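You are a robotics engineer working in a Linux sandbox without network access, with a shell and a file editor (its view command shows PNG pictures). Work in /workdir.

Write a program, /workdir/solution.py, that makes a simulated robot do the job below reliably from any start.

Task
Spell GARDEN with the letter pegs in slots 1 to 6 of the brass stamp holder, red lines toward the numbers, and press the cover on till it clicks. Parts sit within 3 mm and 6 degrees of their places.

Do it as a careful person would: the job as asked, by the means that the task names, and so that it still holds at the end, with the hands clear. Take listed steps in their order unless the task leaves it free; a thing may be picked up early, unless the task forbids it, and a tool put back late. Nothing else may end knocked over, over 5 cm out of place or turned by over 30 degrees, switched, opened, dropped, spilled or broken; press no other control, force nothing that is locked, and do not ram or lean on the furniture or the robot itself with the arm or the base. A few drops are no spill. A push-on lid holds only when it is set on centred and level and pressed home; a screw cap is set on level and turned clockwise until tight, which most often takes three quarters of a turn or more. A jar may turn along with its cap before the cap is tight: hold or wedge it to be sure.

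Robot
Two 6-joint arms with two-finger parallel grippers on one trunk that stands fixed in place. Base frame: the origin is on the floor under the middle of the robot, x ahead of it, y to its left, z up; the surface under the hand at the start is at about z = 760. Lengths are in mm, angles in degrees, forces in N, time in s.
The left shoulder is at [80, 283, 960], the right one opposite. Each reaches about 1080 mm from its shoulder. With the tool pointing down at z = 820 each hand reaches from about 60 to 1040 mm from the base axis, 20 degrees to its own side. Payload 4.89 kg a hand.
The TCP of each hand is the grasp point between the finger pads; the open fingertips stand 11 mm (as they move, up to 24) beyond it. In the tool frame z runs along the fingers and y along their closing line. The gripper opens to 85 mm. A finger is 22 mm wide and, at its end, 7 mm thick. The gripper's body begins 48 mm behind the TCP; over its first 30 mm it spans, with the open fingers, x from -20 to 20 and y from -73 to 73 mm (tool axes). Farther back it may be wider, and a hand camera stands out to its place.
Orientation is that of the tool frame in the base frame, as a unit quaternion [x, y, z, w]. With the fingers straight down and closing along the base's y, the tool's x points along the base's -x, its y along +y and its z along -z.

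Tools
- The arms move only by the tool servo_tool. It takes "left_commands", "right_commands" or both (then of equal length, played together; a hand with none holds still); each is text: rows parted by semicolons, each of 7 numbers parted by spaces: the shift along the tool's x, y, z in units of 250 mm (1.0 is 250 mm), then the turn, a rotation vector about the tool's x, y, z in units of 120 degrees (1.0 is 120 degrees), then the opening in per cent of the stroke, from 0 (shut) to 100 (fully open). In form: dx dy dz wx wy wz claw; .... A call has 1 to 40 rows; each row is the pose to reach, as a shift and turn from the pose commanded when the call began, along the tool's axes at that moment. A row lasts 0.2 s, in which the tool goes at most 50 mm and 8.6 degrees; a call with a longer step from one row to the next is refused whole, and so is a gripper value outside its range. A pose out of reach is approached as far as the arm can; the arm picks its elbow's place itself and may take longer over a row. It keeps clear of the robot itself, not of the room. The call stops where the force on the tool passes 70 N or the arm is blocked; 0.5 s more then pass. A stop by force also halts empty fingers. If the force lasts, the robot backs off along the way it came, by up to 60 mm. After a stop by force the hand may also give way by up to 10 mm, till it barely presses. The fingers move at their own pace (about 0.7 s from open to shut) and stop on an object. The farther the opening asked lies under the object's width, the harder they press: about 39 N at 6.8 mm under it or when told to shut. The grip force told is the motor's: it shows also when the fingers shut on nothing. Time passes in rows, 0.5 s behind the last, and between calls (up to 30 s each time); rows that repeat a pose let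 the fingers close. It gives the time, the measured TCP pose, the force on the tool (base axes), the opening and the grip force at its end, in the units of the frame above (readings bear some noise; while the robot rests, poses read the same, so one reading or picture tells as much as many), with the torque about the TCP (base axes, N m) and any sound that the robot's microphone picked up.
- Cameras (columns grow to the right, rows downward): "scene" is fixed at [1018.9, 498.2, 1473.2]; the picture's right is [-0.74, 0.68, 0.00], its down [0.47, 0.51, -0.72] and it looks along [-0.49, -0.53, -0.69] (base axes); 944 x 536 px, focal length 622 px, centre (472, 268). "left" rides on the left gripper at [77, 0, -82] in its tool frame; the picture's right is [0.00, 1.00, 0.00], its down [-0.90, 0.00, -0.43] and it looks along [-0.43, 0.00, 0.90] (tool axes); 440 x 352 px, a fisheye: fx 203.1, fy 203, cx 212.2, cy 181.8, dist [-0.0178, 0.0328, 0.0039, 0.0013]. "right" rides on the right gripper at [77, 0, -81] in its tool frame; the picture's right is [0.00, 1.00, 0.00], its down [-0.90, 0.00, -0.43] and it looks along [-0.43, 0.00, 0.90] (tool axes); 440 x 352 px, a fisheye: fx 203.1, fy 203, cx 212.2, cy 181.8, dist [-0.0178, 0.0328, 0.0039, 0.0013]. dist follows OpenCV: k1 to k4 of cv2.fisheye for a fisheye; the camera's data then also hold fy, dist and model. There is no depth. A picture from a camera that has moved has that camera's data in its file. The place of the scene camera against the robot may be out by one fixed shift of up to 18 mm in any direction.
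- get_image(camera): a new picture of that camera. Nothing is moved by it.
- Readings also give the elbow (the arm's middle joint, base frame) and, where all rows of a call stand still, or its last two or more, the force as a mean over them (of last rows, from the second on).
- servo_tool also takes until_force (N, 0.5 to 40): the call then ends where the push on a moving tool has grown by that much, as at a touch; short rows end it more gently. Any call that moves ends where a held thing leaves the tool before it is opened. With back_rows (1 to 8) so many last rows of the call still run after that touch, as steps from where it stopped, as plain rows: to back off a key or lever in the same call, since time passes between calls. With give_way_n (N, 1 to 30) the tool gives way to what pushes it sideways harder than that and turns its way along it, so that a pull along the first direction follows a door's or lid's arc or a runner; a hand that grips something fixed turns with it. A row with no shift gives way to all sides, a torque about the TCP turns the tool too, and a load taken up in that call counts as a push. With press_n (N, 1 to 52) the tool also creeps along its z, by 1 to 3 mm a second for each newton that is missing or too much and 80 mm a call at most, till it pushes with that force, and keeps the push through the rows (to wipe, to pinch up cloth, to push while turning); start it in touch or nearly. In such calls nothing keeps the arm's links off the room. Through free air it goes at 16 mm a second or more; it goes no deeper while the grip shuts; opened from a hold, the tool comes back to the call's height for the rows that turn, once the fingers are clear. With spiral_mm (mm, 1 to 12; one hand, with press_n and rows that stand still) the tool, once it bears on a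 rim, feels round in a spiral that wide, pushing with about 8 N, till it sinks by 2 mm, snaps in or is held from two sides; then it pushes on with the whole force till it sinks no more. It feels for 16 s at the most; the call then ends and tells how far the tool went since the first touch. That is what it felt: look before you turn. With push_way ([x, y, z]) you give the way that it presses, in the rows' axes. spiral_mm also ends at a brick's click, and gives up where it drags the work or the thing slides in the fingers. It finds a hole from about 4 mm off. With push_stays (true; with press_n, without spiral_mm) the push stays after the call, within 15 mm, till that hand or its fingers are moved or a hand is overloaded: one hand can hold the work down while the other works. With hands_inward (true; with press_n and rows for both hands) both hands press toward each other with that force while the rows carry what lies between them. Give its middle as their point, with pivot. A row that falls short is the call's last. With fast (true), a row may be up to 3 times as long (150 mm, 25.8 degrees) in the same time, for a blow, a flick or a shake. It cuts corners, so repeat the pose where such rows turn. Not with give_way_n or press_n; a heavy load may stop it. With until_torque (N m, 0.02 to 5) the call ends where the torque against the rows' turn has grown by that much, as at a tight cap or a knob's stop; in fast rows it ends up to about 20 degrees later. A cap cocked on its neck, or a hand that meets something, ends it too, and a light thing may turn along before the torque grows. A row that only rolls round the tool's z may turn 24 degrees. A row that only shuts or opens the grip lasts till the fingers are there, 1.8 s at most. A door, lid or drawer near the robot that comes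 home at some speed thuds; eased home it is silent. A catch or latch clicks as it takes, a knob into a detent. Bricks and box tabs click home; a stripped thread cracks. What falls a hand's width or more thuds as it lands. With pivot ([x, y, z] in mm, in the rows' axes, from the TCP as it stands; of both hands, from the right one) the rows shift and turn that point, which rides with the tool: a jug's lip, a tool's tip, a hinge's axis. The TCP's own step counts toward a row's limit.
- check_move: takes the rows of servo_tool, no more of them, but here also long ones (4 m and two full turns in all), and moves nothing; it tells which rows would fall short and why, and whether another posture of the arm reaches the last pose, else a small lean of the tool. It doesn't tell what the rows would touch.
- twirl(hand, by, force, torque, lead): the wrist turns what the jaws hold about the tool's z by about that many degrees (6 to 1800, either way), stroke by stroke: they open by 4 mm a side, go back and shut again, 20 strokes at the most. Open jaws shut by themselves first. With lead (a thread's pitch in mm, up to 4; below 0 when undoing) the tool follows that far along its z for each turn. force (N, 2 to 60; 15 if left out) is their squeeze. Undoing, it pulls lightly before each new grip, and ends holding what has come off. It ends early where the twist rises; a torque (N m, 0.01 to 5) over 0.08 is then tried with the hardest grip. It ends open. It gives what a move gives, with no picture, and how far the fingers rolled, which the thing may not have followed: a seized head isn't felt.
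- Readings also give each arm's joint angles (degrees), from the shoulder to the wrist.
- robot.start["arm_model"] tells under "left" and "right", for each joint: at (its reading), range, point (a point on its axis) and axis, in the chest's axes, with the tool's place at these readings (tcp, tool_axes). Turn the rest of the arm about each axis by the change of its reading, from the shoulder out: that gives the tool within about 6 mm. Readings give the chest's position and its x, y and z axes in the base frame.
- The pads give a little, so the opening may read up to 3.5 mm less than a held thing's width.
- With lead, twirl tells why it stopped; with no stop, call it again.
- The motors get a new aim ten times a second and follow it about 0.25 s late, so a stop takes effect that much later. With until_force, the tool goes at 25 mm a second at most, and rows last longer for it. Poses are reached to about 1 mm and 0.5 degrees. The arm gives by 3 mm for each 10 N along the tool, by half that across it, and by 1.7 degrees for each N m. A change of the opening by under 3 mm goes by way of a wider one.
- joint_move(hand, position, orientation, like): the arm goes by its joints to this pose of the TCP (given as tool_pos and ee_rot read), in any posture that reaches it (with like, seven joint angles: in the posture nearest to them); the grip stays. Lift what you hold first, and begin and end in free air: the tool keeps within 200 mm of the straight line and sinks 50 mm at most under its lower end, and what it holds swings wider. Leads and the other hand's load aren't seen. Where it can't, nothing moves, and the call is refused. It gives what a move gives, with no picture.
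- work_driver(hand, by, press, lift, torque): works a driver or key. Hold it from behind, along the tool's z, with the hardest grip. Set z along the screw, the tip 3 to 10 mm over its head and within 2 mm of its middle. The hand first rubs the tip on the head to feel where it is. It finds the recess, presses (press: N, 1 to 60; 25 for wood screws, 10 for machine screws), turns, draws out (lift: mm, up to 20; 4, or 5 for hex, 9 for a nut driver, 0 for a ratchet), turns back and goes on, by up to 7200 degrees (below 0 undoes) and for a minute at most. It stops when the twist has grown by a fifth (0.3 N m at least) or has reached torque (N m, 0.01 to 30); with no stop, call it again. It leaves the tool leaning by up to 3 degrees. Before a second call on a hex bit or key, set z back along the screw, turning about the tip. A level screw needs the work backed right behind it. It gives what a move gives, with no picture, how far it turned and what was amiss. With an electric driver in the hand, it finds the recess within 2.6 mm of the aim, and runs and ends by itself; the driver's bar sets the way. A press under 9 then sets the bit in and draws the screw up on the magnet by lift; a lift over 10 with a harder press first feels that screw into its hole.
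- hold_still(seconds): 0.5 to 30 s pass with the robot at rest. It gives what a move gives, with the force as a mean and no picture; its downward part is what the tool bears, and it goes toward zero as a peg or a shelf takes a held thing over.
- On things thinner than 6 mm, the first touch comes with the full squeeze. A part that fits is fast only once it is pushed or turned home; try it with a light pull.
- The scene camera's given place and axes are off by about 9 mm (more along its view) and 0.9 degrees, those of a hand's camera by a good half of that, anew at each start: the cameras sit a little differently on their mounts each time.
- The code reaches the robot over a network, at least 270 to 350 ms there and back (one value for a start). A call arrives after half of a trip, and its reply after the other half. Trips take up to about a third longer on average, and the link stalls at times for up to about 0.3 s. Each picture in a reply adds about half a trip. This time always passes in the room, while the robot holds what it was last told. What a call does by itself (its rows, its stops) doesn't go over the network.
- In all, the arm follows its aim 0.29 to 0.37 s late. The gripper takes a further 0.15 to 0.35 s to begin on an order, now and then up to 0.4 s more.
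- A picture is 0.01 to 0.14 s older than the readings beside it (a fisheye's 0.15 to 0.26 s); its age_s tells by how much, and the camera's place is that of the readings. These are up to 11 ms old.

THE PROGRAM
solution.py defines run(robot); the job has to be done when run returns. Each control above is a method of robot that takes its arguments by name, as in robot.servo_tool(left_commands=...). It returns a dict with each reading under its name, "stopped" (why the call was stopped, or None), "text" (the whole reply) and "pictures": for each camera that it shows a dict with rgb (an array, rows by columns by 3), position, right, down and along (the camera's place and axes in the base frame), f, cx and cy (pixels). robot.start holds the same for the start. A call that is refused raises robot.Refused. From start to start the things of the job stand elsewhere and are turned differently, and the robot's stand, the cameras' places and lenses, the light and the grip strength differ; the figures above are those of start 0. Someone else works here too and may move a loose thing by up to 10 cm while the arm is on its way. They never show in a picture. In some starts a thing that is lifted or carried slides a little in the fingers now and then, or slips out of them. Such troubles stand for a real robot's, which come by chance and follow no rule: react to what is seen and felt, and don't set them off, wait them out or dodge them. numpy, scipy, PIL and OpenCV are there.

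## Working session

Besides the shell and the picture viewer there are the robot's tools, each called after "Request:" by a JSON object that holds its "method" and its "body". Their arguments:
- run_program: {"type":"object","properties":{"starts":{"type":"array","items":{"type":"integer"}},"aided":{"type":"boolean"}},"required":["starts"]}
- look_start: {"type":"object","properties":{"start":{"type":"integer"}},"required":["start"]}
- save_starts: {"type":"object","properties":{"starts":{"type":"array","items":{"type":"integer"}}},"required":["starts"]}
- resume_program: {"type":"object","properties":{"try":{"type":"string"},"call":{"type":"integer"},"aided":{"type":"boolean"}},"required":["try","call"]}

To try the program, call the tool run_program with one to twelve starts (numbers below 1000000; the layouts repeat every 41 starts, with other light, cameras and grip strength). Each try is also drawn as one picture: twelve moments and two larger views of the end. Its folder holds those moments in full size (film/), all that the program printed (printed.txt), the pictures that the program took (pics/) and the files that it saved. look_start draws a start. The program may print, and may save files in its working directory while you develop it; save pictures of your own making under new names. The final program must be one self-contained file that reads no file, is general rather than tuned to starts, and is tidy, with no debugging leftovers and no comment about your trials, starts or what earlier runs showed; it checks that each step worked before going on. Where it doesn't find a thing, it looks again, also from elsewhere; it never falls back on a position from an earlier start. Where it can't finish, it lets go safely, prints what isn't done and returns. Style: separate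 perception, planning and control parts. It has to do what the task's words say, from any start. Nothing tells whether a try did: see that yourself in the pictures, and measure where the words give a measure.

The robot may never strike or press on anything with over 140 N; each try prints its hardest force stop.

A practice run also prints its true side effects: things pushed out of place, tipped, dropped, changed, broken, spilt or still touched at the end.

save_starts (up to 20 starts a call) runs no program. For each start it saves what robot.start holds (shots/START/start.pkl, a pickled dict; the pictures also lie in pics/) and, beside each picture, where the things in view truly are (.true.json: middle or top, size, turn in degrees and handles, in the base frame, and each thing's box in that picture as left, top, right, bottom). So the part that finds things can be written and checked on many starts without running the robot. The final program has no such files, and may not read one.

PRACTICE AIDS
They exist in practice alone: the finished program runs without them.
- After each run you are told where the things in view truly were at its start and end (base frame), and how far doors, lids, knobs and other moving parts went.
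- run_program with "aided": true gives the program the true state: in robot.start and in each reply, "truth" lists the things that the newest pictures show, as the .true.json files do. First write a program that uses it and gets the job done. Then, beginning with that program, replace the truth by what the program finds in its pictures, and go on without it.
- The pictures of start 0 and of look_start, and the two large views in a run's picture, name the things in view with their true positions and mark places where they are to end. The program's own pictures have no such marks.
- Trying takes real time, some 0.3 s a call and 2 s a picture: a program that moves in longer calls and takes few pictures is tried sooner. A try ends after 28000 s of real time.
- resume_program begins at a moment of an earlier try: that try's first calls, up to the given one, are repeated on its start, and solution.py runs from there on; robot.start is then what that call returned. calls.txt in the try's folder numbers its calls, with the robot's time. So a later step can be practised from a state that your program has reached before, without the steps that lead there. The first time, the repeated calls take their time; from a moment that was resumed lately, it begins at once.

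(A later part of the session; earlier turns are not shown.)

```bash
cd /workdir && cat parts/f_planning.py parts/g_control.py
```

```text
# ======================================================================================
# Planning: what is known, paths, reach, grips
# ======================================================================================

SAFE_HEIGHT = 60.0     # nothing in the working area stands higher above the table
TRAVEL_HEIGHT = 122.0  # at this height of the TCP the hand and its load clear all that
FULL_OPENING = 85.0


class Scene:
    """What is known of the table and the things on it."""

    def __init__(self):
        self.table, self.holder, self.cover = NOMINAL_TABLE, None, None
        self.filled, self.pegs, self.spots = (), [], []

    def seat(self, slot):
        return self.holder @ seat(slot)

    def peg(self, letter):
        return max((peg for peg in self.pegs if peg.letter == letter), key=lambda peg: peg.likeness, default=None)

    def solids(self, *without):
        """All things on the table but the given ones."""
        solid = sum((PEG.at(seat(slot)) for slot in self.filled), HOLDER).at(self.holder)
        if self.cover and self.cover not in without:
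            solid += COVER.at(self.cover)
        return sum((peg.solid for peg in self.pegs if peg not in without), solid)

    def shortfall(self, solid):
        """How much higher a solid has to be to pass over everything."""
        return max(0.0, self.table + SAFE_HEIGHT - solid.corners[..., 2].min())


def tool_turn(yaw, tilt=0.0):
    """The tool pointing down, turned by yaw; a positive tilt raises its camera."""
    return rot_z(yaw) @ rot([0, tilt, 0]) @ DOWN


def lean_and_yaw(R):
    """A tool's orientation as its lean from the vertical (a rotation vector) and its yaw."""
    axis = np.cross(-UP, R[:, 2])
    lean = unit(axis) * np.degrees(np.arctan2(norm(axis), -R[2, 2]))
    return lean, Pose(R=rot(-lean) @ R @ DOWN).yaw


def line(a, b, step, long_way=False):
    """Tool poses from a to b, each within one row's reach of the one before."""
    (lean_a, yaw_a), (lean_b, yaw_b) = lean_and_yaw(a.R), lean_and_yaw(b.R)
    spin = wrap(yaw_b - yaw_a)
    spin -= 360.0 * np.sign(spin) * long_way
    count = int(np.ceil(max(norm(b.p - a.p) / step, (abs(spin) + norm(lean_b - lean_a)) / 8.3, 1)))
    return [Pose(a.p + t * (b.p - a.p), rot(lean_a + t * (lean_b - lean_a)) @ tool_turn(yaw_a + t * spin))
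            for t in np.arange(1, count + 1) / count]


class Kinematics:
    """The joints of one arm, from the robot's own model."""

    def __init__(self, start, side):
        model = start["arm_model"][side]
        chest = Pose(start["chest position"], np.transpose(start["chest axes"]))
        self.used = [i for i, (low, high) in enumerate(model["range"]) if high > low]
        self.zero = np.array(model["at"])[self.used]
        self.low, self.high = np.array(model["range"])[self.used].T
        self.points = chest(np.array(model["point"])[self.used])
        self.axes = unit(np.array(model["axis"])[self.used] @ chest.R.T)
        self.tool = chest @ Pose(model["tcp"], np.transpose(model["tool_axes"]))
        self.base = self.points[0]

    def forward(self, q):
        link, points, axes = Pose(), [], []
        for point, axis, angle in zip(self.points, self.axes, q - self.zero):
            points.append(link(point))
            axes.append(link.R @ axis)
            R = rot(axis * angle)
            link = link @ Pose(point - R @ point, R)
        return link @ self.tool, np.array(points), np.array(axes)

    def solve(self, goal, q):
        """Joint angles near q that put the tool at the goal, or None."""
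        for _ in range(20):
            tool, points, axes = self.forward(q)
            error = np.r_[goal.p - tool.p, 300.0 * np.radians(turn_of(goal.R @ tool.R.T))]
            if norm(error) < 0.5:
                return q
            J = np.hstack([np.cross(axes, tool.p - points), 300.0 * axes]).T
            step = np.degrees(np.linalg.solve(J.T @ J + 25.0 * np.eye(len(q)), J.T @ error))
            q = q + step / max(1.0, np.abs(step).max() / 20.0)
        return None

    def within_limits(self, q, margin):
        return q is not None and np.all(q > self.low + margin) and np.all(q < self.high - margin)

    def reaches(self, goal, table):
        """Can the tool take this pose with travel to spare in each joint and the wrist above the things?"""
        q = self.zero.copy()
        q[0] += self.axes[0, 2] * wrap(heading(goal.p - self.base) - heading(self.tool.p - self.base))
        q[-1] += self.axes[-1, 2] * wrap(lean_and_yaw(goal.R)[1] - lean_and_yaw(self.forward(q)[0].R)[1])
        q = self.solve(goal, q)
        if q is None:
            return False
        q[-1] = wrap(q[-1])
        return self.within_limits(q, 9.0) and self.forward(q)[1][3:5, 2].min() > table + SAFE_HEIGHT + 65

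    def follow(self, poses, q):
        for pose in poses:
            q = self.solve(pose, q)
            if not self.within_limits(q, 1.0):
                return None
        return q

    def route(self, pose, q, legs):
        """Poses along legs (end, step), turning the way round that the wrist allows; None if it can't."""
        poses = []
        for end, step in legs:
            ways = ((way, self.follow(way, q)) for way in (line(pose, end, step, long) for long in (False, True)))
            way, q = next((option for option in ways if option[1] is not None), (None, None))
            if way is None:
                return None
            poses, pose = poses + way + [end], end
        return poses


@dataclass(eq=False)
class Grip:
    """A way to hold a thing: the tool's pose in the thing's frame, and the width between the pads."""
    solid: Boxes
    tool: Pose
    width: float
    cost: float = 0.0


@dataclass
class Pickup:
    """A grip that one arm can take on a thing where it lies, coming in with this opening."""
    side: str
    grip: Grip
    opening: float
    cost: float


def head_grip(turn, tilt, depth, offset=0.0, cost=0.0):
    """A grip on a peg's head, with the fingertips depth beyond its middle and offset along its x."""
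    R, width = tool_turn(turn, tilt), HEAD_SIZE[turn % 180 == 0]
    return Grip(PEG, Pose([offset, 0, -HEAD_LENGTH / 2] + R[:, 2] * (depth - fingertip(width)), R), width, cost)


def setting_grips(slot, filled):
    """Grips to set a peg with: fingers beside the row, off a seated neighbour, camera over the empty slots."""
    offset = 2.0 * ((slot - 1 in filled) - (slot + 1 in filled))
    return [head_grip(180, 0, 2, offset), head_grip(0, 0, 2, offset, cost=1.0)]


TURNING_GRIPS = [head_grip(turn, tilt, depth, cost=-depth / 6) for turn in range(0, 360, 90)
                 for tilt in range(-165, 181, 15) for depth in (0, -3)]
KNOB_GRIPS = [Grip(COVER, Pose([0, 0, 7 + fingertip(2 * KNOB_RADIUS)], tool_turn(turn)), 2 * KNOB_RADIUS)
              for turn in (90, 270)]
PEG_FACINGS = {0: 0, 90: 1, 105: 1}  # lean at which a peg may be let go: the quarter turns it then lacks


def quarter_turns(R):
    """How many quarter turns a peg with this attitude lacks to stand upright."""
    return 0 if R[2, 2] > 0.985 else 1 if R[2, 2] > -0.6 else 2


def resting(solid, R, spot):
    """The pose in which a solid with this attitude rests with its middle over the spot."""
    corners = solid.at(Pose(R=R)).corners.reshape(-1, 3)
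    return Pose(spot - np.r_[corners.mean(0)[:2], corners[:, 2].min()], R)


class Planner:
    """Chooses arms, grips and places for what the scene holds."""

    def __init__(self, scene, kinematics):
        self.scene, self.kinematics, self.failed = scene, kinematics, []

    def reaches(self, side, tool):
        """Can the arm take this pose, and the one above it from which it travels?"""
        above = tool.at_height(max(tool.p[2], self.scene.table + TRAVEL_HEIGHT))
        return all(self.kinematics[side].reaches(pose, self.scene.table) for pose in (above, tool))

    def approach(self, tool, opening):
        """The tool drawn back along its fingers until the hand is above everything."""
        back = self.scene.shortfall(hand(opening).at(tool)) / -tool.R[2, 2]
        return tool @ Pose([0, 0, -max(back, 25.0)])

    def room(self, tool, opening, obstacles=NOTHING):
        """The hand's clearance in this pose and on its way in; all but the fingers keep well off the table."""
        heights = hand(opening).at(tool).corners[..., 2].min(1) - self.scene.table
        room = min(heights[:4].min(), heights[4:].min() - 17)
        for back in (0, 12, 30, 55):
            solid = hand(opening).at(tool @ Pose([0, 0, -back]))
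            room = min(room, solid[:4].gap(obstacles), solid[4:].gap(obstacles) - 4)
        return room

    def pickups(self, pose, grips, obstacles, least_room):
        """The ways to pick up a thing, the best first."""
        found = []
        for grip in grips:
            tool = pose @ grip.tool
            lean = norm(lean_and_yaw(tool.R)[0])
            if lean > 55 or abs(tool.R[2, 1]) > 0.45:
                continue
            room, opening = max((min(self.room(tool, grip.width + play, obstacles), play / 2), grip.width + play)
                                for play in (7, 12))
            if room < least_room:
                continue
            tried = sum(np.all(np.array(tool.apart(other)) < [12, 20]) for other in self.failed)
            cost = grip.cost + lean / 40 + 0.6 * (6 - room) + 4 * tried
            found += [Pickup(side, grip, opening, cost + norm(tool.p - arm.base) / 300)
                      for side, arm in self.kinematics.items()
                      if self.reaches(side, tool) and self.reaches(side, self.approach(tool, opening))]
        return sorted(found, key=lambda pickup: pickup.cost)

    def delivery(self, pose, grips, goal, obstacles, least_room=2.0):
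        """A pickup with which the thing can go straight to its goal, or None."""
        return next((pickup for pickup in self.pickups(pose, grips, obstacles, least_room)
                     if self.reaches(pickup.side, goal @ pickup.grip.tool)), None)

    def releases(self, grip, lacking):
        """Tilts of the tool at which a peg in this grip can be let go to lack so many quarter turns."""
        for tilt in sorted(range(-45, 61, 15), key=abs):
            R = tool_turn(0, tilt) @ grip.tool.R.T
            lean = np.degrees(np.arccos(np.clip(R[2, 2], -1, 1)))
            if PEG_FACINGS.get(15 * round(lean / 15)) == lacking:
                if self.room(resting(grip.solid, R, self.scene.table * UP) @ grip.tool, grip.width + 10) > 3:
                    yield tilt

    def places(self, side, grip, tilt, tool, obstacles):
        """Poses in which an arm can put down what it holds, the handiest from this tool pose first."""
        yaw = lean_and_yaw(tool.R)[1]
        middle = np.mean([arm.base for arm in self.kinematics.values()], 0)

        def effort(spot):
            return norm(spot - tool.p) / 250 + norm(spot - middle) / 150 + max(0.0, 600 - spot[0]) / 40

        taken = []
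        for spot in sorted(self.scene.spots, key=effort):
            free = Boxes.spanning((-1, 1, -1, 1, 0, 30)).at(Pose(spot)).gap(obstacles, 45.0) >= 45
            if free and len(taken) < 14 and all(norm(spot - other) > 50 for other in taken):
                taken.append(spot)
        for spot, spin in itertools.product(taken, sorted(range(-150, 181, 30), key=abs)):
            pose = resting(grip.solid, tool_turn(yaw + spin, tilt) @ grip.tool.R.T, spot)
            there = pose @ grip.tool
            if (grip.solid.at(pose).gap(obstacles) > 12 and self.room(there, grip.width + 10, obstacles) > 3
                    and self.reaches(side, there) and self.reaches(side, self.approach(there, grip.width + 10))):
                yield pose

    def refuges(self, side, grip, tool):
        """Poses in which to put down something that can't be brought to its goal."""
        tilt = next(itertools.chain(self.releases(grip, 0), self.releases(grip, 1)), 0)
        return self.places(side, grip, tilt, tool, self.scene.solids())

    def workable(self, pose, slot, obstacles):
        """Could a peg let go in this pose be set in its slot, or else be stood up, with the next grip?"""
        if quarter_turns(pose.R) == 0:
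            return self.delivery(pose, setting_grips(slot, self.scene.filled), self.scene.seat(slot), obstacles)
        axis = unit(np.cross(UP, pose.R[:, 2]))
        flat = resting(PEG, rot(axis * np.degrees(np.arcsin(pose.R[2, 2]))) @ pose.R,
                       np.r_[pose(PEG_MIDDLE)[:2], self.scene.table])
        return self.pickups(flat, self.standing_grips, obstacles, 3.0)

    @cached_property
    def standing_grips(self):
        return [grip for grip in TURNING_GRIPS if any(True for _ in self.releases(grip, 0))]

    def regrip(self, peg, slot):
        """A pickup, and places to put the peg down so that it is nearer to being set; None if there is none."""
        obstacles, lacks = self.scene.solids(peg), quarter_turns(peg.pose.R)
        for least_room in (2.5, 0.5, -2.0):
            pickups = self.pickups(peg.pose, TURNING_GRIPS, obstacles, least_room)
            for lacking in range(min(lacks, 1) + 1):
                ways = [(pickup, tilt) for pickup in pickups for tilt in self.releases(pickup.grip, lacking)]
                for pickup, tilt in sorted(ways, key=lambda way: way[0].cost + abs(way[1]) / 60)[:6]:
                    places = self.places(pickup.side, pickup.grip, tilt, peg.pose @ pickup.grip.tool, obstacles)
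                    places = (pose for pose in places if self.workable(pose, slot, obstacles))
                    first = next(places, None)
                    if first:
                        return pickup, itertools.chain([first], places)
        return None

    def viewpoint(self, side, mount, target, distance, yaw, tilt, load=NOTHING):
        """A tool pose from which the camera looks at the target, drawn in to where the arm reaches."""
        R = tool_turn(yaw, tilt)
        tool = Pose(target - R @ mount([0, -0.15 * distance, 0.99 * distance]), R)
        tool = tool.shifted(self.scene.shortfall((hand(FULL_OPENING) + load).at(tool)) * UP)
        inward = unit((self.kinematics[side].base - tool.p) * [1, 1, 0])
        return next((pose for pose in (tool.shifted(inward * pull) for pull in range(0, 130, 15))
                     if self.reaches(side, pose)), None)


# ======================================================================================
# Control
# ======================================================================================

class Trouble(Exception):
    """A step did not come out as planned; place is where things may lie otherwise than known."""

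    def __init__(self, message, place=None):
        super().__init__(message)
        self.place = place


class Arm:
    """One arm. aim is the pose last commanded, to which the rows of the next call refer."""

    def __init__(self, robot, side):
        self.robot, self.side, self.reading = robot, side, robot.start
        self.kinematics = Kinematics(robot.start, side)
        self.camera = Camera(robot.start["pictures"][side], self.pose)
        self.aim, self.opening, self.grip = self.pose, FULL_OPENING, None
        self.sounds = []

    def read(self, name):
        return self.reading[f"{self.side}_{name}"]

    @property
    def pose(self):
        return Pose(self.read("tool_pos"), Rotation.from_quat(self.read("ee_rot")).as_matrix())

    def play(self, poses, **options):
        """Run one call through these poses; True if it was stopped."""
        steps = [self.aim.inv() @ pose for pose in poses]
        rows = [np.r_[step.p / 250, turn_of(step.R) / 120, 100 * self.opening / FULL_OPENING] for step in steps]
        text = "; ".join(" ".join(f"{value:.7f}" for value in row) for row in rows)
        try:
            self.reading = self.robot.servo_tool(**{f"{self.side}_commands": text}, **options)
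        except self.robot.Refused as refusal:
            raise Trouble(f"the {self.side} arm refused a move: {refusal}") from refusal
        self.sounds += [text for text in self.reading["text"].splitlines() if text.startswith("heard")]
        stopped = bool(self.reading["stopped"])
        self.aim = self.pose if stopped or norm(self.pose.p - poses[-1].p) > 15 else poses[-1]
        if self.grip and self.read("grip_width") < self.grip.width - 6:
            self.grip = None
            raise Trouble(f"the {self.side} hand lost what it held", self.pose.p)
        return stopped

    def travel(self, goal, height):
        """Go to a pose in free air by way of this height."""
        start = self.aim
        height = height if np.any(np.array(start.apart(goal)) > [12, 6]) else 0.0
        legs = [(start.at_height(max(height, start.p[2])), 14.0), (goal.at_height(max(height, goal.p[2])), 45.0),
                (goal, 25.0)]
        legs = [leg for leg, before in zip(legs, [start, legs[0][0], legs[1][0]]) if max(leg[0].apart(before)) > 0.01]
        poses = self.kinematics.route(start, np.array(self.read("joint angles"))[self.kinematics.used], legs)
        if poses is None:
            raise Trouble(f"the {self.side} arm has no way to {goal.p.round()}")
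        poses.append(goal)
        for first in range(0, len(poses), 21):
            if self.play(poses[first:first + 21]):
                raise Trouble(f"the {self.side} arm was stopped: {self.reading['stopped']}")
        if np.any(np.array(self.pose.apart(goal)) > [12.0, 4.0]):
            raise Trouble(f"the {self.side} arm fell short of {goal.p.round()}")
        self.trim(0.4 + 0.4 * ramp(norm(goal.p - start.p), 50, 300))

    def trim(self, share):
        """Rows are relative, so that small errors add up: draw the aim toward the measured pose."""
        self.aim = self.aim.nudged(share * np.r_[self.pose.p - self.aim.p, 0.5 * turn_of(self.pose.R @ self.aim.R.T)])

    def feel(self, legs, force):
        """Go slowly along legs (end, step) until the push grows by force; True at such a touch."""
        poses = [self.aim]
        for end, step in legs:
            poses += line(poses[-1], end, step)
        touched = self.play(poses[1:], until_force=force)
        if touched:
            way = unit(poses[-1].p - poses[-2].p)
            on_line = poses[-1].shifted(way * ((self.pose.p - poses[-1].p) @ way))
            self.aim = on_line if norm(on_line.p - self.pose.p) < 4 else self.pose
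        elif norm(np.array(self.read("contact_force"))) < 2.5:
            self.trim(0.5)
        return touched

    def search(self, force, width):
        """Press along the fingers and feel round in a spiral until what is held sinks in."""
        self.play([self.aim] * 3, press_n=force, spiral_mm=width)
        self.aim = self.pose

    def open(self, opening):
        self.grip, self.opening = None, opening
        self.play([self.aim])

    def close_on(self, grip, tool):
        """Shut the fingers on a thing for this grip, which asks for the given tool pose; False if none is there."""
        self.open(grip.width - 12)
        width = self.read("grip_width")
        if width > grip.width - 6:
            along_pads = (tool.inv() @ self.pose).p * [1, 0, 1]
            self.grip = Grip(grip.solid, grip.tool @ Pose(along_pads), width)
        return self.grip is not None

    def photograph(self):
        picture = self.robot.get_image(camera=self.side)["pictures"][self.side]
        return View(picture["rgb"], self.camera, self.pose, self.read("grip_width"))
```

```bash
cd /workdir && cat parts/h_job.py
```

```text
class Arms:
    """Both arms. One works at a time, while the other waits at its own side."""

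    def __init__(self, robot, scene):
        self.scene = scene
        self.by_side = {side: Arm(robot, side) for side in ("left", "right")}
        self.parked = set()

    def __iter__(self):
        return iter(self.by_side.values())

    def __getitem__(self, side):
        return self.by_side[side]

    def nearest(self, point):
        """The arm that holds something, else the one nearer to the point."""
        return min(self, key=lambda arm: (not arm.grip, norm(point - arm.kinematics.base)))

    def park(self, arm):
        if arm not in self.parked:
            base = arm.kinematics.base
            place = [base[0] + 440, base[1] + 110 * np.sign(base[1]), self.scene.table + 220]
            arm.travel(Pose(place, DOWN), self.scene.table + TRAVEL_HEIGHT)
            self.parked.add(arm)

    def go(self, arm, goal, opening=FULL_OPENING):
        for other in self:
            if other is not arm:
                self.park(other)
        self.parked.discard(arm)
        if not arm.grip:
            arm.opening = opening
        arm.travel(goal, self.scene.table + TRAVEL_HEIGHT)


# ======================================================================================
# Looking about
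# ======================================================================================

OVERVIEW = 255.0
STATIONS = {"left": [(805, 60), (615, 60), (615, 250), (805, 250), (805, 440), (615, 440)],
            "right": [(805, -130), (615, -130), (615, -340), (805, -340)]}
OTHER_STATIONS = {"left": [(700, -20), (560, 150), (850, 150), (700, 350), (560, 540), (780, 560)],
                  "right": [(560, -40), (850, -40), (700, -240), (560, -460), (800, -460)]}
CALIBRATION_VIEWS = [(215, 0, 0), (160, 0, 25), (190, 0, -20), (150, -80, 0), (150, 80, 0)]  # distance, yaw, tilt


def in_working_area(point):
    return 420 < point[0] < 930 and abs(point[1]) < 660


class Lookout:
    """Takes the hands' cameras about and keeps the scene up to date."""

    def __init__(self, arms, scene, planner):
        self.arms, self.scene, self.planner = arms, scene, planner

    def look(self, arm, target, sights):
        """Views of a point from those sights (distance, yaw, tilt) that the arm can take."""
        views = []
        for sight in sights:
            tool = self.planner.viewpoint(arm.side, arm.camera.mount, target, *sight)
            if tool:
                tool = tool.at_height(max(tool.p[2], self.scene.table + TRAVEL_HEIGHT)) if arm.grip else tool
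                self.arms.go(arm, tool)
                views.append(arm.photograph())
        return views

    def overviews(self, arm, places):
        """Views from above of one place after the other, each taken when it is asked for."""
        for x, y in places:
            yield from self.look(arm, np.array([x, y, self.scene.table]), [(OVERVIEW, 0, 0)])

    def find_holder(self, arm):
        scene = self.scene
        x, y = scene.holder.p[:2] if scene.holder else (670, 40)
        around = [(x, y), (x + 20, y + 110), (x + 20, y - 110), (x - 90, y), (x + 110, y)]
        for view in self.overviews(arm, around + STATIONS[arm.side] + OTHER_STATIONS[arm.side]):
            holder = find_holder(view, scene.table, scene.filled)
            if holder:
                scene.holder = holder
                return
        raise Trouble("the holder is not to be seen")

    def follow_holder(self, arm, view, screens=NOTHING):
        """Refit the holder to a view; if it has been moved, find it again and give False."""
        holder = track_holder(view, self.scene.holder, self.scene.filled, screens)
        if holder:
            self.scene.holder = holder
        else:
            self.find_holder(arm)
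        return holder is not None

    def calibrate(self, arm):
        """Measure how the camera sits on the hand, from views all round the empty holder."""
        scene = self.scene
        for attempt in range(4):
            if attempt or not scene.holder:
                self.find_holder(arm)
            sights = [(distance + 10 * attempt, yaw + 12 * attempt, tilt) for distance, yaw, tilt in CALIBRATION_VIEWS]
            views = self.look(arm, scene.holder.p, sights)
            bodies = [spot_holder(view, scene.table)[0] for view in views]
            middle = np.median([body.p for body in bodies], 0)
            pairs = [(view, body) for view, body in zip(views, bodies) if norm(body.p - middle) < 20]
            if len(pairs) >= 4:
                holder, share = calibrate(arm.camera, *zip(*pairs), scene.table)
                if share > 0.75 - 0.05 * attempt:
                    scene.holder, scene.table = holder, holder.p[2] - HOLDER_HEIGHT
                    return
                arm.camera.mount = arm.camera.given_mount
        raise Trouble(f"the {arm.side} camera could not be calibrated")

    def first_survey(self):
        views = []
        for arm in self.arms:
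            self.calibrate(arm)
            views += self.overviews(arm, STATIONS[arm.side])
        self.note_all(views)

    def survey(self, stations):
        self.note_all([view for arm in self.arms for view in self.overviews(arm, stations[arm.side])])

    def note_all(self, views):
        self.scene.cover = find_cover(views, self.scene.table) or self.scene.cover
        self.scene.spots = even_spots(views, self.scene.table)
        self.note_pegs(views, in_working_area)

    def note_pegs(self, views, wanted):
        """Enter the pegs that the views show, and drop those that they speak against."""
        found = find_pegs(views, self.scene.table, wanted, self.scene.solids(*self.scene.pegs))
        letters, kept = {peg.letter for peg in found} - {None}, []
        for old in self.scene.pegs:
            twin = next((peg for peg in found if norm(peg.middle - old.middle) < 18), None)
            seen = best_views(views, old.middle, 2)
            if twin:
                twin.letter = twin.letter or (None if old.letter in letters else old.letter)
            elif old.letter not in letters and not (wanted(old.middle) and seen and evidence_for(seen, old.pose) < 0.3):
                kept.append(old)
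        self.scene.pegs = kept + found

    def search_around(self, point):
        """Look over the neighbourhood of a point afresh."""
        x, y = point[:2]
        arm = self.arms.nearest(point)
        views = list(self.overviews(arm, [(x - 10, y - 60), (x + 110, y), (x - 10, y + 60)]))
        holder = next(filter(None, (find_holder(view, self.scene.table, self.scene.filled) for view in views)), None)
        self.scene.holder = holder or self.scene.holder
        self.scene.cover = self.scene.cover or find_cover(views, self.scene.table)
        self.note_pegs(views, lambda place: in_working_area(place) and norm((place - point)[:2]) < 170)

    def examine(self, peg):
        """Look at a peg closely, from the side of its letter if it lies."""
        face, middle = peg.pose.R[:, 2], peg.middle
        yaw = heading(-face) if abs(face[2]) < 0.9 else 0.0
        arm = self.arms.nearest(middle)
        views = self.look(arm, middle, [(165, yaw - 35, -15), (150, yaw, 25), (165, yaw + 35, -15)])
        if len(views) < 2:
            views += self.look(arm, middle, [(160, -60, 0), (160, 60, 0)])
        self.note_pegs(views, lambda place: norm((place - middle)[:2]) < 75)
        for other in self.scene.pegs:
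            other.examined |= norm(other.middle - middle) < 25

    def candidate(self, letter):
        """The peg with this letter, else a fallen one whose letter is hidden; examined if it isn't upright."""
        scene = self.scene
        for stations in (None, OTHER_STATIONS, STATIONS):
            if stations:
                self.survey(stations)
            for _ in range(12):
                peg = scene.peg(letter)
                if peg and (peg.upright or peg.examined):
                    return peg
                doubtful = [other for other in scene.pegs if not other.examined and (stations or not other.letter)]
                peg = peg or min(doubtful, key=lambda other: other.likeness, default=None)
                if not peg:
                    break
                self.examine(peg)
            hidden = [peg for peg in scene.pegs if not peg.letter and not peg.upright]
            if hidden:
                return max(hidden, key=lambda peg: peg.evidence)
        raise Trouble(f"the peg {letter} is not to be seen")

    def examine_cover(self):
        """Look at the cover closely from both sides, searching for it if it isn't where it was."""
        scene = self.scene
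        for stations in (None, None, OTHER_STATIONS, STATIONS, None):
            if stations:
                self.survey(stations)
            if scene.cover:
                yaw = wrap(2 * scene.cover.yaw + 180) / 2
                sights = [(165, yaw - 50, 0), (185, yaw, -20), (165, yaw + 50, 0)]
                views = self.look(self.arms.nearest(scene.cover.p), scene.cover.p, sights)
                pose, share = fit_cover(views, scene.cover, [3, 3, 3, 0, 3, 2])
                if share > 0.45:
                    scene.cover = pose
                    return
                place, scene.cover = scene.cover.p, None
                self.search_around(place)
        raise Trouble("the cover is not to be seen")


# ======================================================================================
# The job
# ======================================================================================

SHANK_LENGTH = PEG_LENGTH - HEAD_LENGTH
COVER_SEAT = Pose([0, 0, PLATE_HEIGHT])
PIN_HEIGHT = 15.0


class Job:
    """Sets the six pegs and then the cover, checking each step and taking it up again if it failed."""

    def __init__(self, robot):
        self.scene = Scene()
        self.arms = Arms(robot, self.scene)
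        self.planner = Planner(self.scene, {arm.side: arm.kinematics for arm in self.arms})
        self.lookout = Lookout(self.arms, self.scene, self.planner)
        self.covered, self.letter_in_hand, self.doubted = False, None, []
        self.patience = 12

    def do(self):
        if not self.persist(self.lookout.first_survey, tries=2):
            return
        for _ in range(3):
            for slot in range(len(WORD)):
                if slot not in self.scene.filled:
                    self.persist(self.set_letter, slot)
            if self.persist(self.proofread) and len(self.scene.filled) == len(WORD):
                self.covered = self.persist(self.set_cover)
                return

    def persist(self, step, *arguments, tries=5):
        """Run a step until it works, tidying up after each failure; False if it never does."""
        for _ in range(min(tries, self.patience)):
            try:
                self.tidy_up()
                step(*arguments)
                return True
            except Trouble as trouble:
                print(f"{step.__name__}: {trouble}")
                self.patience -= 1
                self.doubted += [] if trouble.place is None else [trouble.place]
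        return False

    def tidy_up(self):
        """Put down whatever a hand still holds, and look where things may have changed."""
        for arm in self.arms:
            if arm.grip:
                self.put_down(arm, self.planner.refuges(arm.side, arm.grip, arm.pose))
        while self.doubted:
            self.lookout.search_around(self.doubted.pop())

    def finish(self):
        self.doubted, self.patience = [], 4
        for arm in self.arms:
            self.persist(self.arms.park, arm, tries=2)
        undone = [f"{letter} is not in slot {slot + 1}" for slot, letter in enumerate(WORD) if slot not in self.scene.filled]
        undone += [] if self.covered else ["the cover is not on"]
        print("Not done: " + "; ".join(undone) if undone else f"{WORD} is set and the cover has clicked on.")

    # ---- Taking and putting down

    def take(self, arm, tool, grip):
        """Go in along the fingers to this pose and close on the thing there."""
        entry = arm.aim
        above = tool @ Pose([0, 0, (tool.inv() @ entry).p[2] + 4])
        arm.feel([(above, 4.0), (tool @ Pose([0, 0, -4]), 4.0), (tool, 2.0)], force=4)
        opening = arm.opening
        if norm(arm.pose.p - tool.p) > 5:
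            problem = "a finger met something"
        elif not arm.close_on(grip, tool):
            problem = "the fingers closed on nothing"
        else:
            return
        self.planner.failed.append(tool)
        self.release(arm, opening)
        raise Trouble(problem, tool.p)

    def release(self, arm, opening):
        """Open the fingers and draw them back until they are clear."""
        arm.open(opening)
        arm.play(line(arm.aim, self.planner.approach(arm.aim, opening), 10.0))

    def put_down(self, arm, places):
        """Lower what the hand holds onto the first of these places that is free."""
        grip = arm.grip
        for place in itertools.islice(places, 4):
            tool = place @ grip.tool
            self.arms.go(arm, tool.shifted(SAFE_HEIGHT * UP))
            arm.feel([(tool.shifted((BOARD_HEIGHT + 3) * UP), 5.0), (tool.shifted(-5 * UP), 1.5)], force=3)
            if arm.pose.p[2] < tool.p[2] + BOARD_HEIGHT + 6:
                rest = arm.pose @ grip.tool.inv()
                self.release(arm, grip.width + 10)
                if grip.solid is COVER:
                    self.scene.cover = rest
                else:
                    self.scene.pegs.append(Peg(rest, self.letter_in_hand))
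                return
            self.scene.spots = [spot for spot in self.scene.spots if norm((spot - place.p)[:2]) > 45]
        raise Trouble("there is no free place to put something down")

    def above(self, arm, place, height):
        """The tool's pose that holds its load this high above a place in the holder's frame."""
        return (self.scene.holder @ place).shifted(height * UP) @ arm.grip.tool

    def fit_in(self, arm, place, depth, sight):
        """Lower the arm's load to a place in the holder's frame; for the last depth, slot or pins guide it."""
        def way(*legs):
            return [(self.above(arm, place, height), step) for height, step in legs]

        def left_to_go():
            return arm.pose.p[2] - self.above(arm, place, 0).p[2]

        for _ in range(4):
            self.arms.go(arm, self.above(arm, place, SAFE_HEIGHT - HOLDER_HEIGHT + depth))
            if not sight(arm) or arm.feel(way((depth + 26, 4.0), (depth + 4, 4.0)), force=4) or not sight(arm):
                continue
            arm.feel(way((depth + 2, 1.5), (depth - 5, 1.5), (-4, 3.0)), force=8)
            if abs(left_to_go() - depth) < 6:
                arm.search(force=10, width=4)
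            if left_to_go() < depth - 6:
                return
        raise Trouble("the way into the holder is not free", self.scene.holder.p)

    # ---- The pegs

    def set_letter(self, slot):
        scene, letter = self.scene, WORD[slot]
        for _ in range(10):
            peg = self.lookout.candidate(letter)
            grips, obstacles = setting_grips(slot, scene.filled), scene.solids(peg)
            pickup = peg.upright and self.planner.delivery(peg.pose, grips, scene.seat(slot), obstacles)
            if pickup:
                self.insert(self.pick_peg(peg, pickup), slot)
                return
            plan = self.planner.regrip(peg, slot)
            if not plan:
                raise Trouble("a peg lies where no hand can take it", peg.middle)
            self.put_down(self.pick_peg(peg, plan[0]), plan[1])
        raise Trouble(f"the peg {letter} does not come to stand")

    def pick_peg(self, peg, pickup):
        """Take a last look at a peg and grip it; gives the arm that holds it."""
        arm, scene = self.arms[pickup.side], self.scene
        self.arms.go(arm, self.planner.approach(peg.pose @ pickup.grip.tool, pickup.opening), pickup.opening)
        seen = confirm_peg(arm.photograph(), peg, scene.table, scene.solids(peg))
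        if not seen:
            raise Trouble("the peg is not where it was", peg.middle)
        scene.pegs[scene.pegs.index(peg)] = seen
        if seen.letter != peg.letter or seen.pose.apart(peg.pose)[1] > 25:
            raise Trouble("the peg is not as it was read")
        self.take(arm, seen.pose @ pickup.grip.tool, pickup.grip)
        scene.pegs.remove(seen)
        self.letter_in_hand = seen.letter
        return arm

    def sight_peg(self, arm):
        """Measure the held peg and the holder in one picture; False if the holder had been moved."""
        view = arm.photograph()
        pose = find_held_peg(view, arm.pose @ arm.grip.tool.inv(), self.letter_in_hand)
        if not pose:
            raise Trouble("the peg sits badly in the fingers")
        arm.grip.tool = pose.inv() @ arm.pose
        return self.lookout.follow_holder(arm, view, PEG.at(pose).grown(1.0))

    def insert(self, arm, slot):
        self.fit_in(arm, seat(slot), SHANK_LENGTH, self.sight_peg)
        self.release(arm, arm.grip.width + 8)
        self.check_seated(arm, slot)

    def check_seated(self, arm, slot):
        scene, view = self.scene, arm.photograph()
        filled = tuple(sorted(scene.filled + (slot,)))
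        holder = track_holder(view, scene.holder, filled) or scene.holder
        peg = refine_peg([view], holder @ seat(slot))
        if peg.letter != WORD[slot] or np.any(np.array(peg.pose.apart(holder @ seat(slot))) > [2.5, 5.0]):
            raise Trouble("the peg is not down in its slot", holder.p)
        scene.holder, scene.filled = holder, filled

    def proofread(self):
        """Read the word in the holder; a slot that doesn't show its letter counts as empty again."""
        scene = self.scene
        arm = self.arms.nearest(scene.cover.p if scene.cover else scene.holder.p)
        yaw = wrap(2 * scene.holder.yaw + 180) / 2
        views = self.lookout.look(arm, scene.holder.p, [(160, yaw, 15)])
        if not views or not self.lookout.follow_holder(arm, views[0]):
            raise Trouble("the holder was moved")
        likeness = letters_seated(views, scene.holder, scene.filled)
        scene.filled = tuple(slot for slot in scene.filled if not 0 < likeness[slot] < 0.7)

    # ---- The cover

    def set_cover(self):
        scene = self.scene
        self.lookout.examine_cover()
        cover, obstacles = scene.cover, scene.solids(scene.cover)
        options = [(self.planner.delivery(cover, KNOB_GRIPS, goal, obstacles, -1.0), goal)
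                   for goal in (scene.holder @ COVER_SEAT @ Pose(R=rot_z(turn)) for turn in (0, 180))]
        options = [(pickup, goal) for pickup, goal in options if pickup]
        if not options:
            raise Trouble("no arm reaches both the cover and the holder")
        pickup, goal = min(options, key=lambda option: abs(wrap(option[1].yaw - cover.yaw)))
        self.press_on(self.pick_cover(pickup), scene.holder.inv() @ goal)

    def pick_cover(self, pickup):
        arm, scene = self.arms[pickup.side], self.scene
        opening = pickup.opening + 4
        self.arms.go(arm, self.planner.approach(scene.cover @ pickup.grip.tool, opening), opening)
        cover, share = fit_cover([arm.photograph()], scene.cover, [1, 1, 0.5, 0, 0.5, 1], (3, 2, 2))
        if share < 0.4:
            raise Trouble("the cover is not as it was seen")
        self.take(arm, cover @ pickup.grip.tool, pickup.grip)
        scene.cover = None
        return arm

    def sight_cover(self, arm):
        """Measure the held cover and the holder in one picture; False if the holder had been moved."""
        view = arm.photograph()
        pose, share = fit_cover([view], arm.pose @ arm.grip.tool.inv(), [1, 1.5, 1, 0, 1.5, 4])
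        if share < 0.5:
            raise Trouble("the cover sits badly in the fingers")
        arm.grip.tool = pose.inv() @ arm.pose
        return self.lookout.follow_holder(arm, view, COVER.at(pose).grown(1.0))

    def press_on(self, arm, place):
        """Set the cover on its pins and press, harder each time, until it clicks."""
        arm.sounds.clear()
        self.fit_in(arm, place, PIN_HEIGHT, self.sight_cover)
        for force in (12, 25, 40):
            arm.feel([(self.above(arm, place, -force / 3 - 5), 1.5)], force)
            if any("snap" in sound or "click" in sound for sound in arm.sounds):
                break
        else:
            if not arm.feel([(self.above(arm, place, PIN_HEIGHT + 4), 1.5)], force=5):
                raise Trouble("the cover does not click", self.scene.holder.p)
        self.release(arm, arm.grip.width + 16)


def run(robot):
    job = Job(robot)
    try:
        job.do()
    finally:
        job.finish()
```

```bash
cd /workdir && cat dev.py ed.py rep.py t23.py t24.py; ls runs/013_start0 runs/012_start0; du -sh runs shots
```

```text
"""offline helpers: load the parts, load logs"""
import sys,pickle,glob,json,time,os
from mont import montage
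from truth import start_truth
SRC=''.join(open(f).read() for f in sorted(glob.glob('/workdir/parts/[a-y]_*.py')))
open('/workdir/tmp/allparts.py','w').write(SRC)
sys.path.insert(0,'/workdir/tmp')
from allparts import *
np.set_printoptions(precision=2,suppress=True,linewidth=170)
def u8(a): return np.clip(a,0,255).astype(np.uint8)
def load_old(run):
    L=pickle.load(open(f'runs/{run}/log.pkl','rb')); cams={}; V=[]
    for l in L:
        if l['side']=='scene': continue
        if l['side'] not in cams: cams[l['side']]=Camera(l['pic'],Pose(*l['pose']))
        v=View(l['pic']['rgb'],cams[l['side']],Pose(*l['pose']),min(85,l.get('width',85))); v.tag=l['tag']; v.side=l['side']; v.truth=l.get('truth'); V.append(v)
    return V,cams
E12=[(i,j) for i in range(8) for j in range(i) if bin(i^j).count('1')==1]
def crop(v,p,half,k):
    c=np.round(v.project(np.array(p,float))).astype(int); org=c-half
    M=np.array([[k,0,-org[0]*k+(k-1)/2],[0,k,-org[1]*k+(k-1)/2]],float)
    return cv2.warpAffine(u8(v.rgb),M,(int(2*half*k),int(2*half*k)),flags=cv2.INTER_CUBIC),org
def whole(v,k=1): return cv2.resize(u8(v.rgb),None,fx=k,fy=k,interpolation=cv2.INTER_CUBIC)
def dots(im,uv,k,org=(0,0),col=(0,255,0),r=1):
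    for q in uv: cv2.circle(im,tuple((((q-org+.5)*k-.5)*16).astype(int)),r*16,col,-1,cv2.LINE_AA,4)
def draw(im,v,B,k,org=(0,0),col=(0,255,0)):
    for c in B.corners:
        for i,j in E12:
            uv=v.project(c[i]+np.linspace(0,1,8)[:,None]*(c[j]-c[i]))
            cv2.polylines(im,[(((uv-org+.5)*k-.5)*16).astype(np.int32)],False,col,1,cv2.LINE_AA,4)
def load_cal(run):
    V,cams=load_old(run); s=int(run.split('start')[1]); M=pickle.load(open('tmp/mounts2.pkl','rb'))
    for side in cams:
        if (s,side) in M: cams[side].mount=Pose(*M[s,side])
    return V,cams
def flat(v,pose,w,h,res):
    u=(np.arange(int(w*res))+.5)/res-w/2; t=-((np.arange(int(h*res))+.5)/res-h/2)
    P=pose.p+u[None,:,None]*pose.R[:,0]+t[:,None,None]*pose.R[:,1]
    m=v.project(P).astype(np.float32)
    return cv2.remap(v.rgb,m[...,0],m[...,1],cv2.INTER_CUBIC)
def top_pose(t): return Pose(t['centre'],rot_z(t['yaw'])).at_height(t['foot_top_z'][1])
def load(run):
    L=pickle.load(open(f'/workdir/runs/{run}/log.pkl','rb')); V=[]; cams={}
    for n,l in enumerate(L['views']):
        key=(l['side'],l['mount'][0].tobytes())
        if key not in cams: cams[key]=Camera(L['start']['pictures'][l['side']],Pose(L['start'][l['side']+'_tool_pos'],Rotation.from_quat(L['start'][l['side']+'_ee_rot']).as_matrix())); cams[key].mount=Pose(*l['mount'])
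        v=View(l['pic']['rgb'],cams[key],Pose(*l['pose']),l['width']); v.n=n; v.tag=l['tag']; v.side=l['side']; v.t=l['t']; v.filled=l['filled']
        v.truth={t['name']:t for t in l['truth'] or []}; v.holder=l['holder'] and Pose(*l['holder']); v.grip=l['grip'] and Pose(*l['grip']); V.append(v)
    return V
def held_letter(v):
    p=(v.tool@v.grip.inv())(PEG_MIDDLE); c=[(norm(p-t['centre']),k[7].upper(),t) for k,t in v.truth.items() if 'peg' in k]
    return min(c,key=lambda c:c[0]) if c else (99,None,None)
def true_holder(V,v):
    """holder pose from the truth of the nearest view that has it (rounded to 1 mm and 1 degree)"""
    t=min((w for w in V if 'stamp holder' in w.truth),key=lambda w:abs(w.n-v.n-0.1*0)).truth['stamp holder']
    return Pose([t['centre'][0],t['centre'][1],t['foot_top_z'][0]+20],rot_z(t['yaw']))@Pose([0,3,0])
def sub(f,a,b,n=1):
    f=f if '/' in f or f.endswith('.py') else __import__('glob').glob(f'/workdir/parts/{f}_*.py')[0]
    s=open(f).read(); assert s.count(a)==n,(f,s.count(a),a); open(f,'w').write(s.replace(a,b))
def between(f,a,b,new):
    f=f if '/' in f or f.endswith('.py') else __import__('glob').glob(f'/workdir/parts/{f}_*.py')[0]
    s=open(f).read(); assert s.count(a)==1,(f,s.count(a),a); i=s.index(a); j=s.index(b,i+len(a)) if b else len(s); open(f,'w').write(s[:i]+new+s[j:])
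"""short report of runs: python rep.py 013"""
import sys,glob,re
import numpy as np
for d in sorted(glob.glob(f'/workdir/runs/{sys.argv[1]}*')):
    try: L=open(d+'/notes.txt').read().split('\n')
    except FileNotFoundError: print(d,'no notes'); continue
    cnt=lambda s: sum(s in l for l in L)
    F=[np.linalg.norm(eval(re.search(r' F (\[.*?\])',l).group(1))) for l in L if ' F [' in l]
    print('==',d.split('/')[-1],[l.strip() for l in L if 'END' in l],'views',sum(bool(re.match(r'\s*[\d.]+\s+view\d',l)) for l in L),'takes',cnt('> take'),'exam',cnt('> examine '),'around',cnt('> search_around'),'survey',cnt('> survey'),'spiral',cnt('spiral_mm'),'maxF %.0f'%max(F,default=0))
    for l in L:
        if 'PRINT' in l and 'is set and' not in l or 'Error' in l: print('    ',' '.join(l.split())[:170])
    H=set(re.findall(r"heard: ([^']*)",' '.join(L)))
    if H!={'snap'}: print('     heard',H)
from dev import *
import allparts as A
runs=[r.split('/')[-1] for p in sys.argv[1:] for r in sorted(glob.glob(f'runs/{p}*'))]
cases=[]
for run in runs:
    V=load(run); ref=None
    for i,v in enumerate(V):
        if 'overviews' in v.tag and 'first_survey' in v.tag and 'calibrate' not in v.tag: ref=v.holder; tref=true_holder(V,v)
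        kind=v.tag.split('/')[-1] if 'proofread/look' not in v.tag else 'proof'
        if kind not in('sight_peg','check_seated','proof','sight_cover'): continue
        if max(true_holder(V,v).apart(tref))>0.1: continue
        filled=v.filled
        if kind=='check_seated': filled=tuple(sorted(filled+(int(round(ref.inv()(v.tool.p)[0]/22+2.5)),)))
        scr=(COVER if kind=='sight_cover' else PEG).at(v.tool@v.grip.inv()).grown(1) if v.grip else NOTHING
        cases.append((run,kind,v,ref,filled,scr))
for spread in ([3,3,0,0,0,2],[1.5,1.5,0,0,0,.3],[1,1,0,0,0,.1]):
    out={}
    for run,kind,v,ref,filled,scr in cases:
        o=holder_outline(filled); pose=fit_outline(o,[v],ref,spread,(5,3,2,2),scr)
        here,*others=(agreement(o,[v],pose@Pose([22*k,0,0]),scr) for k in (0,-1,1,-2,2))
        at=ref.inv()(v.tool.p)*[1,0,0]*(kind in('sight_peg','check_seated')); e=ref.inv()(pose(at))-at
        out.setdefault((kind,len(filled)>=5),[]).append([e[0],e[1],wrap(pose.yaw-ref.yaw),here,here-max(others)])
    print(spread)
    for k,x in sorted(out.items()):
        x=np.array(x); print('  ',k,len(x),'mean',x[:,:3].mean(0),'sd',x[:,:3].std(0),'max',np.abs(x[:,:3]).max(0),'min agr',np.sort(x[:,3])[:3],'margin',np.sort(x[:,4])[:2])
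from dev import *
runs=[r.split('/')[-1] for p in sys.argv[1:] for r in sorted(glob.glob(f'runs/{p}*'))]
for run in runs:
    V=[v for v in load(run) if 'first_survey' in v.tag and 'calibrate' not in v.tag]
    t=[v.truth['clear cover'] for v in V if 'clear cover' in v.truth][-1]; print(run,t)
    for v in V:
        pose,score=spot_cover(v,760)
        if score>.2:
            pose=fit_cover([v],pose,[8,8,3,0,0,3])[0]; pose,share=fit_cover(best_views(V,pose.p,3) or [v],pose,[4,4,4,0,2,2])
            print('   ',v.n,'%.2f %.2f'%(score,share),pose.p,'%.0f'%pose.yaw,'OK' if norm(pose.p-t['centre'])<8 else '')
runs/012_start0:
calls.txt
film.png
notes.txt
printed.txt
solution.py

runs/013_start0:
calls.txt
film.png
log.pkl
notes.txt
printed.txt
solution.py
232M	runs
153M	shots
```

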